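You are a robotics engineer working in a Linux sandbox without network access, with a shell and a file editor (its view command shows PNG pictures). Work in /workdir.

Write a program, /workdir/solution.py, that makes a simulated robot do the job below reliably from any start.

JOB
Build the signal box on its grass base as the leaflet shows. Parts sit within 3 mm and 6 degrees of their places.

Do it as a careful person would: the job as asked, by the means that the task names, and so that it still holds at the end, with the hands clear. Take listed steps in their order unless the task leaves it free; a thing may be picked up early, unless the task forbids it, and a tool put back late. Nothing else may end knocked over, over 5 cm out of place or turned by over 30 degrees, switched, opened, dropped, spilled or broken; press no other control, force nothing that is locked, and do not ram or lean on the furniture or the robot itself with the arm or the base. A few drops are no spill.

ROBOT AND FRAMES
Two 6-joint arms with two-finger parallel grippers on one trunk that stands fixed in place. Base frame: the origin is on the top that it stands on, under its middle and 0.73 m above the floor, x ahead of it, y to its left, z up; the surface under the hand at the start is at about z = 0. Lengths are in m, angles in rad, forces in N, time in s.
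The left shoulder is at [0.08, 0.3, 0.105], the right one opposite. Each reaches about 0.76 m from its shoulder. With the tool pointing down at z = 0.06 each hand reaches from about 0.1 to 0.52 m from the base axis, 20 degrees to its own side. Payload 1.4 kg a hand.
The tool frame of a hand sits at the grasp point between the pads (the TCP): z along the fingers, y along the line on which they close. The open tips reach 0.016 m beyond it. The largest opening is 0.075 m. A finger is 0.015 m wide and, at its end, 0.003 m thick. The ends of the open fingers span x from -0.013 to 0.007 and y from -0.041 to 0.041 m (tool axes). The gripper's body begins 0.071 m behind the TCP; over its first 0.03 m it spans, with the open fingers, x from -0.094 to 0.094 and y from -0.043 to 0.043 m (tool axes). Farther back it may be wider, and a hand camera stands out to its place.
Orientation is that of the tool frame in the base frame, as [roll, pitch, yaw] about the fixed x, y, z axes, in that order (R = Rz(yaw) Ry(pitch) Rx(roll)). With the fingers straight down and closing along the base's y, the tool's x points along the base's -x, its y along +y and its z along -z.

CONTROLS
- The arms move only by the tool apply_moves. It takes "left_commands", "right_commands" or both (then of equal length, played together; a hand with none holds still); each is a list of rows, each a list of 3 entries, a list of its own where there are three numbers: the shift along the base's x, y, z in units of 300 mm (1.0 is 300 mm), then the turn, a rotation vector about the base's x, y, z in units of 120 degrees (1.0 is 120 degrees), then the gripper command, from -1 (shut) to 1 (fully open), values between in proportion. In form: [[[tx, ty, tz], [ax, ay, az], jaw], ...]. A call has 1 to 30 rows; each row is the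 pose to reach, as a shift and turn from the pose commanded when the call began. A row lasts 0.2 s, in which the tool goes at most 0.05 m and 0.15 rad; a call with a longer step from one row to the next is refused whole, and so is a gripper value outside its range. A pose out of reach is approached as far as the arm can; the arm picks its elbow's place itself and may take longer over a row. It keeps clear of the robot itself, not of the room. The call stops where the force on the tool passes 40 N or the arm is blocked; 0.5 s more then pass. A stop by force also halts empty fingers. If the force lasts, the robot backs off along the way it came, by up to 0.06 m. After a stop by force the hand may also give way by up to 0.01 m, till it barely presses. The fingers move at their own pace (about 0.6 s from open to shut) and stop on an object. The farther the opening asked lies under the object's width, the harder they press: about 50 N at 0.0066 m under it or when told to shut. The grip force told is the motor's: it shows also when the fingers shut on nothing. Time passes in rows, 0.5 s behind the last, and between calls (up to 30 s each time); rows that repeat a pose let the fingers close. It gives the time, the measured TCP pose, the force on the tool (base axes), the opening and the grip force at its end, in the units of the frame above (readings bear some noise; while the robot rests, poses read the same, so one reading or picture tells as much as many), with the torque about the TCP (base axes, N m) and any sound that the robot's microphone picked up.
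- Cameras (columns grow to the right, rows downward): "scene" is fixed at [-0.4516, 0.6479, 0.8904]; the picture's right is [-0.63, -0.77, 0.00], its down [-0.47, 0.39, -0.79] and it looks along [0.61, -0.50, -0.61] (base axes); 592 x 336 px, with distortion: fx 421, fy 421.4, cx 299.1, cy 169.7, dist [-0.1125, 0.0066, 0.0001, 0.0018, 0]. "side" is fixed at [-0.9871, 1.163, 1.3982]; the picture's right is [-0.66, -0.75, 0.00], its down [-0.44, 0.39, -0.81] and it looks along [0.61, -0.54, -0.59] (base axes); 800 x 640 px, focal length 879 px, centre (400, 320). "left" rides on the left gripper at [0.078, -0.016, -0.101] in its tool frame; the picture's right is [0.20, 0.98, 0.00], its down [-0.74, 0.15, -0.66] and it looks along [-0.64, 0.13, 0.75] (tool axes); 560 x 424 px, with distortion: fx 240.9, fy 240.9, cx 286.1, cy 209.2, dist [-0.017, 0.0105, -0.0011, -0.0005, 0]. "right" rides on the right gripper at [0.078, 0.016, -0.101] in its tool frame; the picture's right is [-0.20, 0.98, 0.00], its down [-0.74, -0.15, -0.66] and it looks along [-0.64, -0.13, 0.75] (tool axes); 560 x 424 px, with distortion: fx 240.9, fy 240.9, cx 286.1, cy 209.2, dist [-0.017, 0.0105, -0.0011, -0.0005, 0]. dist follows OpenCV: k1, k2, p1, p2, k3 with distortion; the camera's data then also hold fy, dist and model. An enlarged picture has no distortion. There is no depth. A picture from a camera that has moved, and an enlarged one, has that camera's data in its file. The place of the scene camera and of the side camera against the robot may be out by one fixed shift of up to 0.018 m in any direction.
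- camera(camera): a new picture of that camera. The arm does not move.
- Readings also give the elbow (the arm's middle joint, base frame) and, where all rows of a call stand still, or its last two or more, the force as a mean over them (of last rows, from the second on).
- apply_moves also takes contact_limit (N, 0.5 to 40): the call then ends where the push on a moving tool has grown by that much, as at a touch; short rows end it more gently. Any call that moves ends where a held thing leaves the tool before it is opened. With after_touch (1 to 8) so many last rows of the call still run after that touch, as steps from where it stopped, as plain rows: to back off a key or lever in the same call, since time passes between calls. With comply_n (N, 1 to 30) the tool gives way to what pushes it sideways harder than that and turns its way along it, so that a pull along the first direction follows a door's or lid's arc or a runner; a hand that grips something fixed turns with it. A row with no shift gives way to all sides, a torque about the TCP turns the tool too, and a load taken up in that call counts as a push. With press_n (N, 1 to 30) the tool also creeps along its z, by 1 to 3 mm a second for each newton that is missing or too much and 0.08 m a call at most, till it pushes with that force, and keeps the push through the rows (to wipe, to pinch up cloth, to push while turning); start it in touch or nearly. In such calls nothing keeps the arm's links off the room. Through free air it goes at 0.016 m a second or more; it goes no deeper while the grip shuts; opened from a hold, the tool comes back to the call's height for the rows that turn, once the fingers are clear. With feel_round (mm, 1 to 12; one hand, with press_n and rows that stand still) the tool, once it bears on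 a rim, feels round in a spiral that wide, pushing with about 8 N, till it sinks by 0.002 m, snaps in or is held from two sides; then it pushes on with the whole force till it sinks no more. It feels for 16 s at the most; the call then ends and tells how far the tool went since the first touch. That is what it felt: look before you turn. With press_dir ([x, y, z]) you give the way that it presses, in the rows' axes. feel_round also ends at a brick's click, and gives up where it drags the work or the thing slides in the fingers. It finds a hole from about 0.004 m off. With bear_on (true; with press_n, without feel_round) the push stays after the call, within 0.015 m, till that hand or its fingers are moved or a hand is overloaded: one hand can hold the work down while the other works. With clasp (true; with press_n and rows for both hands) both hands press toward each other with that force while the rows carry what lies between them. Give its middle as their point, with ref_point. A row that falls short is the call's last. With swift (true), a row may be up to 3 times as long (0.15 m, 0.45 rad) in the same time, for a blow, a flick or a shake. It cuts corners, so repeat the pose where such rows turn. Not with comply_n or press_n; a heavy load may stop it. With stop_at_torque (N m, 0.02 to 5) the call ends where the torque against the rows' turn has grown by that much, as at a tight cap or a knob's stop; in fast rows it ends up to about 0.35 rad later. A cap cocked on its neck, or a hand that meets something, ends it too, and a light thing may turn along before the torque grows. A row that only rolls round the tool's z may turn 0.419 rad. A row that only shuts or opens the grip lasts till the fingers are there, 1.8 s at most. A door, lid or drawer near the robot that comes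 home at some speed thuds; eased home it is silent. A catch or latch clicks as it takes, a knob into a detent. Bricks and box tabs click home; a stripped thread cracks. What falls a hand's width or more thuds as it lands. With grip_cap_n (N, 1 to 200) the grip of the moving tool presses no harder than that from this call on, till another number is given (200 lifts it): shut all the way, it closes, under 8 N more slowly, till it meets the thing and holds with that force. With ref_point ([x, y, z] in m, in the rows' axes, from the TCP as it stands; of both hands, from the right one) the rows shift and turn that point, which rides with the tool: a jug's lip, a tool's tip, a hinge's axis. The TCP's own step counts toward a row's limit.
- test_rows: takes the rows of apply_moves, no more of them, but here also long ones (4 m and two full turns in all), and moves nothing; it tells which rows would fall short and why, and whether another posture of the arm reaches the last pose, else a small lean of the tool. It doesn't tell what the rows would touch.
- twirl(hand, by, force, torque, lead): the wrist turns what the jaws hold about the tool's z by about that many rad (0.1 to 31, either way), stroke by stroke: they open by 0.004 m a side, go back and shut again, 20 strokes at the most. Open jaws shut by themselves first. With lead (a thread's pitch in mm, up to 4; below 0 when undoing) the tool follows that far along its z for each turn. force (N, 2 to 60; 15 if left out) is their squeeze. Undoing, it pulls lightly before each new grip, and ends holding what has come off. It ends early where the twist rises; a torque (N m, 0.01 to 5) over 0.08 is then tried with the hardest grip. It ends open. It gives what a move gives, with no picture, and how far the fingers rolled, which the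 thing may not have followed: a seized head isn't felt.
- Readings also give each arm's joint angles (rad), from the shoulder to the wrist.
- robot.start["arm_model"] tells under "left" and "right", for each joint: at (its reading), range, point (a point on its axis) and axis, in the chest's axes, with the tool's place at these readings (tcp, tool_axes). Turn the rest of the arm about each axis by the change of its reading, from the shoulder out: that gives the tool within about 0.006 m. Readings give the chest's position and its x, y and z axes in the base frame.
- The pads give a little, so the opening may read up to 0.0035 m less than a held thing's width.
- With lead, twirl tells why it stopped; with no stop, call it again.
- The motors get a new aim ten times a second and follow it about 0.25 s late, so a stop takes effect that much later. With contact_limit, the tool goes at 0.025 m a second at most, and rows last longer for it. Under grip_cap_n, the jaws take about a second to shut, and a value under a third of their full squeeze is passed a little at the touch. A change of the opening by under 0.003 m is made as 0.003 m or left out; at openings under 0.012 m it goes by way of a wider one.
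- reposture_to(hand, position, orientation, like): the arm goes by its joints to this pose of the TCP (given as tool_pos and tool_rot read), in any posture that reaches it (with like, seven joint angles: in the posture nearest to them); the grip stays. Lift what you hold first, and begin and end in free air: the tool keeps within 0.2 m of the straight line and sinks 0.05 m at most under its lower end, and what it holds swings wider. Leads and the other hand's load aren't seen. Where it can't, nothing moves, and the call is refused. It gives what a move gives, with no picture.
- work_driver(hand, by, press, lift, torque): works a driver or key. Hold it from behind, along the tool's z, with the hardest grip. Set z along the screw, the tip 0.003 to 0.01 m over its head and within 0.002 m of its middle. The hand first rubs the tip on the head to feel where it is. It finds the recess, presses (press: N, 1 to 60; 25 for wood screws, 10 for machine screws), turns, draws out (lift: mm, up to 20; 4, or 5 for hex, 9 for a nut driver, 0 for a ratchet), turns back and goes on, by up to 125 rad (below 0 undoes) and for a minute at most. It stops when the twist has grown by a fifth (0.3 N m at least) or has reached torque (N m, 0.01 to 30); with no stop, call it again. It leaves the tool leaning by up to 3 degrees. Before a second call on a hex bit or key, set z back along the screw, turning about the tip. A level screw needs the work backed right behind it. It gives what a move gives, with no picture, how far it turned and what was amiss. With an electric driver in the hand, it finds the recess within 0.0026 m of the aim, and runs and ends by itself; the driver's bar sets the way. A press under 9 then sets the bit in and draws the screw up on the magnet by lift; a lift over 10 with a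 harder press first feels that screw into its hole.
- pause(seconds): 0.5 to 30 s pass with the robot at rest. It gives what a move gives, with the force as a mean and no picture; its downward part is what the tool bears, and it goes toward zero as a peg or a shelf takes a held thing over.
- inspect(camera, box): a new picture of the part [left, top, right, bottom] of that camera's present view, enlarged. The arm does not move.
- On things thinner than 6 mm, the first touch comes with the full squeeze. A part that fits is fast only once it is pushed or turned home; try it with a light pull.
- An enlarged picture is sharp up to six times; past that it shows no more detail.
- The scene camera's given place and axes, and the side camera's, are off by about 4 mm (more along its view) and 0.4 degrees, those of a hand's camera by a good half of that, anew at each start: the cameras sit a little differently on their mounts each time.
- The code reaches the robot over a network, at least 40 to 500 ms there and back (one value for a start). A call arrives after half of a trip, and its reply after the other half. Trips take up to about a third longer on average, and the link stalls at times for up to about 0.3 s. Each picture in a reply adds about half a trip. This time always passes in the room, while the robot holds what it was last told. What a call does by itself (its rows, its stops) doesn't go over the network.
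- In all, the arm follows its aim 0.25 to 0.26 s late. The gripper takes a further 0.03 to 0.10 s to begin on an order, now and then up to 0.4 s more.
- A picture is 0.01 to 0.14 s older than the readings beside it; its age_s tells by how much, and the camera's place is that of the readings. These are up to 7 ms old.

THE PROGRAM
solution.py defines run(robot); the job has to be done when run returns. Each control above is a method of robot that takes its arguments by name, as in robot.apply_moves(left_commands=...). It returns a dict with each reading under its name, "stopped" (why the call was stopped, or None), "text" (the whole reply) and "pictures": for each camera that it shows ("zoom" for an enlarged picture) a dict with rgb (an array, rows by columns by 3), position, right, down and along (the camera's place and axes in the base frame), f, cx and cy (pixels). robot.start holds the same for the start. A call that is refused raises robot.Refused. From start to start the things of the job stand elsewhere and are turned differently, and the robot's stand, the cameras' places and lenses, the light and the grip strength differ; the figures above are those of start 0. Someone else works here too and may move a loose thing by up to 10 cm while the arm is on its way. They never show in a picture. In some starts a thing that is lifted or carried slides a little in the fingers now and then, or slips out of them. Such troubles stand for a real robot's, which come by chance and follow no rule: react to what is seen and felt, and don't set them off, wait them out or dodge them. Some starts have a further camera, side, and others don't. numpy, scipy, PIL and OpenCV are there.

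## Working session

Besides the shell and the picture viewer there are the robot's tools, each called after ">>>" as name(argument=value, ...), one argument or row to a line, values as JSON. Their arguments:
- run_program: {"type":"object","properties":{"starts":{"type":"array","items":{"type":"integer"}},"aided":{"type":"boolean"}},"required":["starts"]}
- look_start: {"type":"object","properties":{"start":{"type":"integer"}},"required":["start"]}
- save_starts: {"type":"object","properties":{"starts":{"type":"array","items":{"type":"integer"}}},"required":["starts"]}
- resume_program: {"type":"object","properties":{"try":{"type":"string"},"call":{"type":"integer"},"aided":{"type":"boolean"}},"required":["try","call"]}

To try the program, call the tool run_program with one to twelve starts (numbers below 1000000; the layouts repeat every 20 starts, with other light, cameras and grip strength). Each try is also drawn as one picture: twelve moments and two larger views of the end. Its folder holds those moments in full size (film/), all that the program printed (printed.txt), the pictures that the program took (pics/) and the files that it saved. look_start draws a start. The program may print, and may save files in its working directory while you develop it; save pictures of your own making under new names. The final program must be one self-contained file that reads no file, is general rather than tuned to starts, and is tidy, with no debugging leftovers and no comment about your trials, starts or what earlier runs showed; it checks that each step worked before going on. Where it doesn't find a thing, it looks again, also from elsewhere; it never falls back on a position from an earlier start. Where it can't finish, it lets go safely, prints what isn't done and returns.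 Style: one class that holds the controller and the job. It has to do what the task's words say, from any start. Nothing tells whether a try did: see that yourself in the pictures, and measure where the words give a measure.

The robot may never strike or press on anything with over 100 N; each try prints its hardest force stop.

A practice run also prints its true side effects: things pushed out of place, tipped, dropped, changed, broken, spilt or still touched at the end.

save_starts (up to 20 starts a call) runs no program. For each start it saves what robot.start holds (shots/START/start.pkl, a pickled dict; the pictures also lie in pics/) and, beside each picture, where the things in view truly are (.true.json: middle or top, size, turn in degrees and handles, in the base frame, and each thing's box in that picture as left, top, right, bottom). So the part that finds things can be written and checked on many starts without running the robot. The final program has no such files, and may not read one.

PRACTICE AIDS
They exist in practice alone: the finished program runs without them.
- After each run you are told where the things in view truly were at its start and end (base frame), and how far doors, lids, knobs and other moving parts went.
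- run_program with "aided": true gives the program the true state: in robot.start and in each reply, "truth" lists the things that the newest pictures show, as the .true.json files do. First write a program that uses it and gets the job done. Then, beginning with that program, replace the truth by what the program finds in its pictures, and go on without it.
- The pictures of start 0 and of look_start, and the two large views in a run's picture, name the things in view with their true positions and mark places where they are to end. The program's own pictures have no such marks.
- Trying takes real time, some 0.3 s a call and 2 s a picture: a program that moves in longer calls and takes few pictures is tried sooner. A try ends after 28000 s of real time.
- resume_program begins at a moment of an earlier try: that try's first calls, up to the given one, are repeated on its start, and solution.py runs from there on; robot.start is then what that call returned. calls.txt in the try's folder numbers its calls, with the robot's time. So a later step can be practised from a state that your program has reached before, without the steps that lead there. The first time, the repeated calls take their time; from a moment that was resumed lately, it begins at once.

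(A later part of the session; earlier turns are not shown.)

```bash
cd /workdir && ls src dev && wc -l src/* && cat src/a_math.py src/b_col.py src/b_geo.py
```

```text
dev:
base0.py
cal1.py
camfit.py
cf1.pkl
cf1.txt
cf2.pkl
cf2.txt
ck.py
col1.npy
col1.py
col2.pkl
col2.py
devtail.py
dv.py
e1.py
e2.py
e3.py
e4.py
e5.py
e6.py
ed.py
fake.py
feas.py
geo.py
gmm.py
kin.py
lib.py
mk.sh
mkdev.sh
mont.py
o1.txt
o2.txt
opts.py
p1.txt
p2.txt
par.sh
parts.py
pf2.py
pf3.py
pf4.py
pf_base.pkl
pf_butt.pkl
pf_cabin.pkl
pf_chimney.pkl
pf_floor.pkl
pf_levers.pkl
pf_roof.pkl
pf_stairs.pkl
pf_stove.pkl
pfit.py
rec.py
rect.py
rp.py
shp.py
t1.py
t10.py
t11.py
t12.py
t13.py
t14.py
t15.py
t16.py
t17.py
t18.py
t19.py
t2.py
t20.py
t21.py
t22.py
t23.py
t24.py
t25.py
t26.py
t27.py
t28.py
t29.py
t3.py
t30.py
t31.py
t32.py
t33.py
t34.py
t4.py
t5.py
t6.py
t7.py
t8.py
t9.py
tail.py
tail1.py
upd.py
zfit.pkl

src:
a_math.py
b_col.py
b_geo.py
c_parts.py
d_vis.py
e_arm.py
f_job.py
   77 src/a_math.py
   39 src/b_col.py
  133 src/b_geo.py
  126 src/c_parts.py
  274 src/d_vis.py
  122 src/e_arm.py
  806 src/f_job.py
 1577 total
from functools import lru_cache
from types import SimpleNamespace

import cv2
import numpy as np
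from scipy.linalg import block_diag
from scipy.spatial import ConvexHull
from scipy.spatial.transform import Rotation

MM, DEG = 0.001, np.pi / 180
HANDS = ("left", "right")
DOWN = np.diag([-1.0, 1.0, -1.0, 1.0])


# ---------------------------------------------------------------- poses

def pose(shift=(0, 0, 0), turn=(0, 0, 0)):
    """Homogeneous transforms from shifts and rotation vectors; both may be batches."""
    shift, turn = np.broadcast_arrays(np.asarray(shift, float), np.asarray(turn, float))
    T = np.zeros(shift.shape[:-1] + (4, 4))
    T[..., :3, :3] = Rotation.from_rotvec(turn.reshape(-1, 3).copy()).as_matrix().reshape(T.shape[:-2] + (3, 3))
    T[..., :3, 3], T[..., 3, 3] = shift, 1
    return T


def at(x=0, y=0, z=0, yaw=0):
    """A level pose from millimetres and degrees."""
    return pose(np.array([x, y, z]) * MM, (0, 0, yaw * DEG))


def nudge(twist):
    return pose(twist[..., :3], twist[..., 3:])


def twist_of(T):
    return np.r_[T[:3, 3], Rotation.from_matrix(T[:3, :3]).as_rotvec()]


def inv(T):
    return np.linalg.inv(T)


def carry(T, points):
    return points @ np.swapaxes(T[..., :3, :3], -1, -2) + T[..., None, :3, 3]


def raised(T, height):
    return pose(np.multiply.outer(height, (0, 0, 1))) @ T


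def adjoint(T):
    A = np.zeros((6, 6))
    A[:3, :3] = A[3:, 3:] = T[:3, :3]
    A[:3, 3:] = np.cross(T[:3, 3], T[:3, :3], axisb=0, axisc=0)
    return A


def spread(mm, deg):
    """Covariance of a pose from its deviations along and about the three axes."""
    return np.diag(np.r_[np.ones(3) * mm * MM, np.ones(3) * deg * DEG] ** 2)


def about(T, covariance):
    """A covariance given in the frame T, seen from the frame that T is given in."""
    return adjoint(T) @ covariance @ adjoint(T).T


def frame(position, x, y, z):
    u, _, v = np.linalg.svd(np.c_[x, y, z])
    T = pose(position)
    T[:3, :3] = u @ v
    return T


def norm(vectors):
    return np.linalg.norm(vectors, axis=-1)


# ---------------------------------------------------------------- paints

# A colour is (log red/green, log green/blue, mean log level). Each row is one cluster of a paint: its share,
# its middle, how the first two drift with the level and the second with the first, and the three deviations.
COLOURS = (
    ("wood", 0.20, (0.17, 0.37, 4.60), (-0.16, -0.31, 1.25), (0.131, 0.124, 0.57)),
    ("wood", 0.80, (0.20, 0.37, 4.94), (-0.12, -0.12, 0.76), (0.048, 0.050, 0.26)),
    ("board", 0.06, (0.29, 0.49, 4.33), (-0.16, -0.29, 1.74), (0.084, 0.083, 0.50)),
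    ("board", 0.94, (0.15, 0.35, 5.15), (-0.14, -0.18, 0.80), (0.050, 0.053, 0.23)),
    ("grass", 1.00, (-0.21, 0.77, 4.51), (0.07, -0.10, -0.03), (0.049, 0.056, 0.29)),
    ("green", 0.29, (-0.43, 0.83, 2.98), (0.11, 0.17, -0.25), (0.207, 0.118, 0.27)),
    ("green", 0.71, (-0.33, 0.74, 3.77), (0.41, -0.34, 0.04), (0.273, 0.099, 0.49)),
    ("brick", 0.18, (0.86, 0.30, 2.81), (0.80, 0.44, 0.17), (0.239, 0.096, 0.36)),
    ("brick", 0.36, (1.00, 0.60, 3.70), (-0.21, -0.12, 0.16), (0.101, 0.098, 0.35)),
    ("brick", 0.46, (0.53, 0.43, 4.10), (-0.23, -0.13, 0.38), (0.117, 0.087, 0.49)),
    ("red", 0.15, (1.75, 0.31, 3.41), (-0.68, 0.16, 0.05), (0.296, 0.152, 0.37)),
    ("red", 0.85, (0.83, 0.45, 4.57), (-0.28, -0.13, 0.27), (0.072, 0.045, 0.27)),
    ("stone", 0.12, (0.08, 0.19, 4.53), (0.00, -0.04, 0.47), (0.042, 0.048, 0.33)),
    ("stone", 0.88, (0.03, 0.10, 5.17), (-0.01, -0.05, 0.29), (0.036, 0.038, 0.22)),
    ("cream", 0.38, (0.18, 0.39, 4.65), (-0.02, -0.09, 1.34), (0.078, 0.082, 0.32)),
    ("cream", 0.62, (0.05, 0.15, 5.30), (-0.12, -0.30, 1.19), (0.043, 0.064, 0.25)),
    ("slate", 0.05, (0.16, 0.21, 3.03), (-0.17, -0.10, 1.08), (0.108, 0.109, 0.31)),
    ("slate", 0.95, (-0.04, -0.05, 4.40), (0.00, -0.01, 0.58), (0.041, 0.045, 0.31)),
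    ("black", 0.55, (0.26, 0.37, 3.16), (-0.04, 0.19, 0.85), (0.076, 0.112, 0.45)),
    ("black", 0.45, (0.04, 0.09, 3.78), (0.03, 0.06, 1.34), (0.082, 0.088, 0.43)),
    ("earth", 1.00, (0.48, 0.50, 3.03), (0.02, 0.42, 0.43), (0.087, 0.104, 0.37)),
    ("desk", 0.40, (0.72, 0.73, 3.23), (-0.27, 0.35, -0.49), (0.067, 0.119, 0.29)),
    ("desk", 0.60, (0.37, 0.26, 4.53), (-0.07, -0.07, 0.71), (0.055, 0.046, 0.21)),
    ("barrel", 0.32, (0.67, 0.71, 3.24), (-0.13, 0.51, 0.28), (0.074, 0.126, 0.34)),
    ("barrel", 0.68, (0.35, 0.38, 4.59), (-0.15, -0.27, 1.43), (0.067, 0.066, 0.29)),
    ("clay", 1.00, (0.57, 0.75, 4.40), (-0.27, -0.24, 0.72), (0.082, 0.082, 0.50)),
    ("yellow", 1.00, (0.34, 1.80, 4.21), (-0.18, -0.65, 1.99), (0.060, 0.421, 0.36)),
    ("blue", 1.00, (-0.42, -0.61, 3.80), (0.25, 0.30, 0.65), (0.206, 0.084, 0.48)),
    ("robot", 1.00, (0.19, 0.34, 4.18), (-0.04, -0.01, 1.22), (0.082, 0.084, 0.82)),
)
PAINT = {name: i for i, name in enumerate(dict.fromkeys(row[0] for row in COLOURS))}
GRID_START, GRID_STEP, GRID_SIZE = np.float32([-1.2, -1.2, 2.1]), np.float32([0.03, 0.04, 0.09]), (98, 82, 40)


# ---------------------------------------------------------------- shapes, as unions of convex pieces (mm)

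def piece(points, paint, top=None, smooth=False):
    points = np.array(points, float) * MM
    hull = ConvexHull(points)
    first = (hull.equations[:, :3] @ hull.equations[:, :3].T > 1 - 1e-7).argmax(1)
    kept, face = np.unique(first, return_inverse=True)
    edges = [(*sorted(np.delete(corners, k)), face[i], face[j]) for i, corners in enumerate(hull.simplices)
             for k, j in enumerate(hull.neighbors[i]) if j > i and face[i] != face[j]]
    planes = hull.equations[kept]
    paints = np.where(planes[:, 2] > 0.5, PAINT[top or paint], PAINT[paint])
    return SimpleNamespace(points=points, planes=planes, paints=paints, edges=sorted(edges), smooth=smooth,
                           facets=hull.simplices, face=face)


def box(xs, ys, zs, paint, top=None):
    return piece([(x, y, z) for x in xs for y in ys for z in zs], paint, top)


def lathe(profile, paint, sides=20):
    angles = np.arange(sides) * 2 * np.pi / sides
    return piece([(r * np.cos(a), r * np.sin(a), z) for r, z in profile for a in angles], paint, smooth=True)


def kerb(x, y, half_x, half_y, width, zs, paint):
    return [side for s in (1, -1) for side in (
        box((x - half_x - width, x + half_x + width), (y + s * half_y, y + s * (half_y + width)), zs, paint),
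        box((x + s * half_x, x + s * (half_x + width)), (y - half_y, y + half_y), zs, paint))]


def ring(x, y, radii, zs, paint):
    angles = np.linspace(0, 2 * np.pi, 17)
    return [piece([(x + r * np.cos(a), y + r * np.sin(a), z) for r in radii for z in zs for a in angles[i:i + 2]], paint)
            for i in range(16)]


def body(pieces, spacing=4 * MM):
    """Pieces joined for ray casting and distances, with probe points along their edges."""
    most = max(len(p.planes) for p in pieces)
    planes = np.array([np.pad(p.planes, ((0, most - len(p.planes)), (0, 0)), "edge") for p in pieces])
    paints = np.array([np.pad(p.paints, (0, most - len(p.paints)), "edge") for p in pieces])
    bounds = np.array([(p.points.min(0), p.points.max(0)) for p in pieces])
    corners = np.array([[(x, y, z) for x in b[:, 0] for y in b[:, 1] for z in b[:, 2]] for b in bounds])
    low, high = bounds[:, 0].min(0), bounds[:, 1].max(0)
    box_corners = np.array([(x, y, z) for x in (low[0], high[0]) for y in (low[1], high[1]) for z in (low[2], high[2])])
    probes = np.concatenate([np.linspace(*p.points[[a, b]], 2 + int(norm(p.points[a] - p.points[b]) / spacing))
                             for p in pieces for a, b, _, _ in p.edges])
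    return SimpleNamespace(planes=planes, paints=paints, corners=corners, box=box_corners, probes=np.unique(probes.round(5), axis=0),
                           middle=(low + high) / 2, half=(high - low) / 2)


def distance(shape, points):
    """Distance of points from a shape, below zero inside it."""
    planes = shape.planes.astype("f4").transpose(1, 0, 2)
    heights = planes.reshape(-1, 4) @ np.c_[points, np.ones(len(points))].astype("f4").T
    return heights.reshape(planes.shape[:2] + (len(points),)).max(0).min(0)


def nearness(shape, points):
    """Like distance, for points in any layout; far from the shape, its bounding box stands in for it."""
    distances = (np.abs(points - shape.middle) - shape.half).max(-1)
    near = distances < 0.05
    distances[near] = np.maximum(distances[near], distance(shape, points[near]))
    return distances


def gap(moving, poses, fixed, T):
    """The clearance between a shape at several poses and a fixed one."""
    relative = inv(T) @ poses
    gaps = (np.abs(carry(relative, moving.middle[None])[:, 0] - fixed.middle) - fixed.half
            - np.abs(relative[:, :3, :3]) @ moving.half).max(1)
    near = gaps < 0.04
    if near.any():
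        gaps[near] = np.minimum(nearness(fixed, carry(relative[near], moving.probes)).min(1),
                                nearness(moving, carry(inv(relative[near]), fixed.probes)).min(1))
    return gaps


def model(pieces):
    """A body with sample points on its open edges and faces."""
    shape = body(pieces)
    step = np.clip(norm(shape.half) / 50, 1 * MM, 4 * MM)
    rng = np.random.default_rng(0)
    edges, facets = [], []
    for p in pieces:
        for a, b, f, g in p.edges:
            along, sides = p.points[b] - p.points[a], p.planes[[f, g], :3]
            count = round(norm(along) / step)
            edges += [(p.points[a] + along * (i + 0.5) / count, along / norm(along), sides,
                       p.smooth and sides[0] @ sides[1] > 0.8) for i in range(count)]
        facets += [(p.points[corners], p.planes[f, :3], p.paints[f]) for corners, f in zip(p.facets, p.face)]
    points, directions, sides, smooth = map(np.array, zip(*edges))
    bare = distance(shape, points + 0.05 * MM * sides.sum(1)) > 0.01 * MM
    shape.edge = SimpleNamespace(points=points[bare], directions=directions[bare], sides=sides[bare],
                                 smooth=smooth[bare], step=step, phase=np.cumsum(bare)[bare] * 0.618034 % 1)
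    corners, normals, paints = map(np.array, zip(*facets))
    areas = norm(np.cross(corners[:, 1] - corners[:, 0], corners[:, 2] - corners[:, 0])) / 2
    picks = rng.choice(len(areas), 3000, p=areas / areas.sum())
    points = np.einsum("ij,ijk->ik", rng.dirichlet((1, 1, 1), len(picks)), corners[picks])
    bare = distance(shape, points + 0.05 * MM * normals[picks]) > 0.01 * MM
    shape.skin = SimpleNamespace(points=points[bare], normals=normals[picks][bare], paints=paints[picks][bare],
                                 area=areas.sum() / len(picks))
    return shape


def cast(scene, rays):
    """What rays (x/z, y/z) meet in a scene of (shape, pose in the camera): depth, index, paint and normal."""
    depth, index = np.full(len(rays), np.inf), np.full(len(rays), -1)
    paint, normal = np.full(len(rays), PAINT["wood"]), np.zeros((len(rays), 3))
    directions = np.c_[rays, np.ones(len(rays))]
    for k, (shape, T) in enumerate(scene):
        corners = carry(T, shape.corners)
        if corners[..., 2].max() < 5 * MM:
            continue
        flat = corners[..., :2] / np.maximum(corners[..., 2:], 2 * MM)
        low, high = flat.min(1), flat.max(1)
        near = np.flatnonzero(((rays > low.min(0)) & (rays < high.max(0))).all(1))
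        u, v = rays[near, :1], rays[near, 1:]
        ray, part = np.nonzero((u > low[:, 0]) & (u < high[:, 0]) & (v > low[:, 1]) & (v < high[:, 1]))
        if not len(ray):
            continue
        ray, normals = near[ray], shape.planes[..., :3] @ T[:3, :3].T
        slope = np.einsum("ipk,ik->ip", normals[part], directions[ray]) + 1e-12
        reach = (normals @ T[:3, 3] - shape.planes[..., 3])[part] / slope
        entries = np.where(slope < 0, reach, 0)
        entry, face = entries.max(1), entries.argmax(1)
        hits = np.flatnonzero((entry > 3 * MM) & (entry < depth[ray]) & (entry < np.where(slope > 0, reach, np.inf).min(1)))
        hits = hits[np.argsort(-entry[hits])]
        ray, part, face = ray[hits], part[hits], face[hits]
        depth[ray], index[ray], paint[ray], normal[ray] = entry[hits], k, shape.paints[part, face], normals[part, face]
    return depth, index, paint, normal
```

```bash
cd /workdir && cat src/c_parts.py
```

```text
# ---------------------------------------------------------------- the kit (mm; origin under the middle of each part)

def both(half):
    return -half, half


def corner_boxes(xs, ys, zs, paint, top=None):
    return [box(a * np.array(xs), b * np.array(ys), zs, paint, top) for a in (1, -1) for b in (1, -1)]


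def pinch(middle, axis, width, cost=0.0):
    """Two faces that the pads can take, around a point of the part."""
    return SimpleNamespace(middle=np.array(middle) * MM, axis=np.array(axis, float), width=width * MM, cost=cost)


def pinches_round(heights, width, count, cost=0.0):
    return [pinch((0, 0, z), (np.cos(a), np.sin(a), 0), width, cost) for z in heights for a in np.arange(count) * np.pi / count]


def part(pieces, solid=None, pinches=(), place=None, entry=0, turns=1, reversible=False, lies=(), on="base"):
    """A part's looks and, where simpler, its solid; its place on the part that bears it and the height above that at
    which it enters; in how many turns about its upright it is the same, and whether upside down; the sides it can fall on."""
    thing = model(pieces)
    thing.solid, thing.pinches, thing.place, thing.entry = body(solid or pieces), pinches, place, entry * MM
    thing.round, thing.on = turns > 4, on
    thing.rests = pose(turn=np.array([(0, 0, 0), *lies]) * DEG)
    thing.half_turns = pose(thing.middle) @ pose(turn=np.pi * np.eye(3)) @ pose(-thing.middle)
    thing.twins = pose(turn=np.outer(np.arange(turns), (0, 0, 2 * np.pi / turns)))
    if reversible:
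        thing.twins = np.r_[thing.twins, thing.twins @ thing.half_turns[0]]
    return thing


def wall(half, place, openings=()):
    slab = [box(both(half), both(2.5), (0, 54), "brick", "red")]
    trim = [decal for x, w, z0, z1, paint in openings for decal in (
        box((x - w, x + w), both(2.6), (z0, z1), "cream"),
        box((x - w + 1.5, x + w - 1.5), both(2.7), (z0 + 1.5 * (z0 > 0), z1 - 3.4), paint))]
    faces = [pinch((x, 0, z), (0, 1, 0), 5, abs(x) / 20) for x in (-12, 0, 12) for z in (36, 44)]
    edges = [pinch((x, y, 27), (0, 0, 1), 54) for x in both(min(half - 10, 24)) for y in both(1)]
    ends = [pinch((0, y, 27), (1, 0, 0), 55) for y in both(1) if half < 30]
    return part(slab + trim, slab, faces + edges + ends, place, entry=54, turns=2, lies=[(90, 0, 0)])


def make_kit():
    X, Y, Z = np.eye(3)
    sides = [(90, 0, 0), (-90, 0, 0)]
    kit = {}

    slab = [box(both(102), both(66), (0, 16.2), "earth", "grass")]
    posts = [p for xs, ys, z in (((52.5, 62.4), (28.4, 38.3), 70), ((48.5, 52.5), (24.4, 28.4), 69.2),
                                 ((58.4, 62.4), (24.4, 28.4), 69.2), ((48.5, 52.5), (34.3, 38.3), 69.2))
             for p in corner_boxes(xs, ys, (16, z), "brick", "red")]
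    kit["base"] = part(slab + posts + [box(both(62.4), both(38.3), (15, 16.3), "stone")]
                       + kerb(79.7, -9, 11.7, 43.8, 4, (16, 19.8), "stone") + ring(-82.6, -22.2, (10.8, 13.7), (16, 21), "stone"),
                       slab + corner_boxes((48.5, 62.4), (24.4, 38.3), (16, 70), "brick")
                       + [box((64, 95.5), (-57, 39), (16, 20), "stone"), box((-96, -69), (-36, -8.5), (16, 21), "stone")])

    barrel = [lathe([(9.7, 0), (9.7, 26)], "barrel")]
    kit["butt"] = part(barrel + [lathe([(9.9, z), (9.9, z + 2)], "black") for z in (5, 19)], barrel,
                       pinches_round((13, 17), 19.4, 12) + [pinch((0, 0, 13), Z, 26, 1)], at(-82.6, -22.2, 16), entry=5, turns=24, reversible=True, lies=sides[:1])

    parapet = [piece([(x, y, z) for x in (6, 11) for y, z in ((-43, 0), (43, 0), (43, 78), (15, 78), (-43, 21))], "brick", "stone")]
    steps = [box((-11, 6), (-43 + 6.4 * i, -43 + 6.4 * (i + 1) if i < 9 else 43), (0, 6.2 * (i + 1)), "brick", "stone") for i in range(10)]
    flight = [piece([(x, y, z) for x in (-11, 6) for y, z in ((-43, 0), (43, 0), (43, 62), (14.6, 62), (-43, 6.2))], "brick")]
    kit["stairs"] = part(parapet + steps, parapet + flight,
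                         [pinch((0, y, z), X, 22) for y, z in ((8, 38), (16, 46), (24, 46))] + [pinch((8.5, y, 70), X, 5, 1) for y in (20, 28)],
                         at(79.7, -9, 16), entry=5, lies=[(0, 90, 0), (0, -90, 0), (-90, 0, 0)])

    kit["short wall"] = wall(27.5, at(55.45, 0, 16, 90))
    kit["long wall"] = wall(51.5, at(0, 31.35, 16))
    kit["door wall"] = wall(27.5, at(-55.45, 0, 16, 90), [(0, 10.6, 0, 41.4, "green")])
    kit["window wall"] = wall(51.5, at(0, -31.35, 16), [(x, 8.6, 16.3, 41.3, "black") for x in (-28, 0, 28)])

    deck = [box(both(47), both(23), (0, 5), "board"), box(both(62), both(38), (5, 9), "board"),
            box(both(56), both(33), (9, 13), "board"), box((-19, 11), (8, 22), (13, 33), "desk")]
    kit["floor"] = part(deck + kerb(-8, -17, 28.4, 7.4, 3.2, (13, 16), "slate") + ring(36, 14.1, (8.6, 11.6), (13, 16.7), "slate"),
                        deck + [box((-40, 24), (-28, -6), (12, 16), "slate"), box((24.5, 47.5), (2.5, 25.5), (12, 17), "slate")],
                        [pinch((-4, 15, 26), Y, 14), pinch((-4, 15, 26), X, 30, 0.5)], at(0, 0, 65), entry=5)

    kit["stove"] = part([lathe([(7.5, 0), (7.5, 18.2), (5.6, 21.8)], "black"), lathe([(2.4, 21.8), (2.4, 33)], "black", 12)], None,
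                        pinches_round((12,), 15, 12), at(36, 14.1, 13), entry=4, turns=24, lies=sides[:1], on="floor")

    frame_ = [box(both(28), both(7), (0, 11), "black")]
    levers = [box((8 * i - 25.5, 8 * i - 22.5), both(1.5), (11, 23.7), paint)
              for i, paint in enumerate(("yellow", "red", "blue", "cream", "blue", "red", "yellow"))]
    kit["levers"] = part(frame_ + levers, frame_ + [box(both(25.5), both(1.5), (11, 30), "black")],
                         [pinch((0, 0, 9), Y, 14)], at(-8, -17, 13), entry=4, turns=2, lies=sides[:1], on="floor")

    bars = [box((x - 1, x + 1), (s * 36.2, s * 37.8), (15, 39), "green") for x in np.arange(-2, 3) * 19.4 for s in (1, -1)]
    kit["cabin"] = part(kerb(0, 0, 58, 34, 4, (0, 15), "cream") + kerb(0, 0, 58, 34, 4, (39, 44), "cream") + bars
                        + corner_boxes((57.9, 62.2), (33.9, 38.2), (0, 44.1), "green") + corner_boxes((60.2, 61.8), (10, 12), (15, 39), "green")
                        + [box((61, 62.3), (13, 33.4), (2, 39), "green")], kerb(0, 0, 58, 34, 4, (0, 44), "cream"),
                        [pinch((x, s * 36, 38), Y, 4, abs(x) / 20) for s in (1, -1) for x in (-15, 0, 15)]
                        + [pinch((s * 60, 0, 38), X, 4, 1.5) for s in (1, -1)], at(0, 0, 9), entry=4, lies=sides, on="floor")

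    hip = piece([(x, y, z) for a, b, z in ((68, 44, 8.2), (46, 10.2, 27)) for x in both(a) for y in both(b)], "slate")
    kit["roof"] = part([box(both(57), both(33), (0, 5), "cream"), box(both(68), both(44), (5, 8.2), "cream"), hip,
                        box(both(18), both(7), (26, 39.4), "cream")] + kerb(36, 0, 7.5, 7.5, 3.2, (26, 32), "slate"), None,
                       [pinch((0, 0, 34), Y, 14)], at(0, 0, 39), entry=5, on="cabin")

    kit["chimney"] = part([box(both(7), both(7), (0, 28.5), "brick", "red"), lathe([(4.4, 28.5), (3.8, 38)], "clay", 12)], None,
                          pinches_round((15, 21), 14, 2) + pinches_round((33,), 8.3, 4, 2), at(36, 0, 26), entry=6, turns=4, lies=sides[:1], on="roof")
    return kit


def panel(pieces, sides):
    """A pale thing that is found by the contrast along some of its sides, each given by its ends and the way inward."""
    thing = part(pieces)
    thing.rim = np.concatenate([np.linspace(a, b, 20) for a, b, _ in sides]) * MM
    thing.inward = np.repeat([inward for _, _, inward in sides], 20, 0)
    return thing


def make_furniture():
    board = panel([box(both(155), both(125), (0, 8), "board"), box((148, 155), both(125), (8, 26), "wood", "board")],
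                  [((-155, -120, 8), (-155, 120, 8), (1, 0, 0))] + [((-150, 125 * s, 8), (130, 125 * s, 8), (0, -s, 0)) for s in both(1)])
    leaflet = panel([piece([(x, y, z) for x, z in ((0, 0), (135, 265), (193, 0)) for y in both(210)], "stone")],
                    [((0, 0, 0), (0, 205 * s, 0), (0.45, 0, 0.89)) for s in both(1)]
                    + [((3, 210 * s, 6), (70, 210 * s, 137), (0, -s, 0)) for s in both(1)])
    plates = [box((24, 96), (y - 100, y + 100), (0, 4), "robot") for y in both(300)]
    columns = [[(60 + 40 * np.cos(a), y + 40 * np.sin(a), z) for z in (60, 0, 145) for a in np.arange(8) * np.pi / 4] for y in both(300)]
    shunned = [piece([*plate.points / MM, *column[:8]], "robot") for plate, column in zip(plates, columns)]
    columns = [piece(column, "robot") for column in columns]
    return {"wall board": board, "roof board": board, "leaflet": leaflet, "feet": part(plates + columns, shunned + columns)}
```

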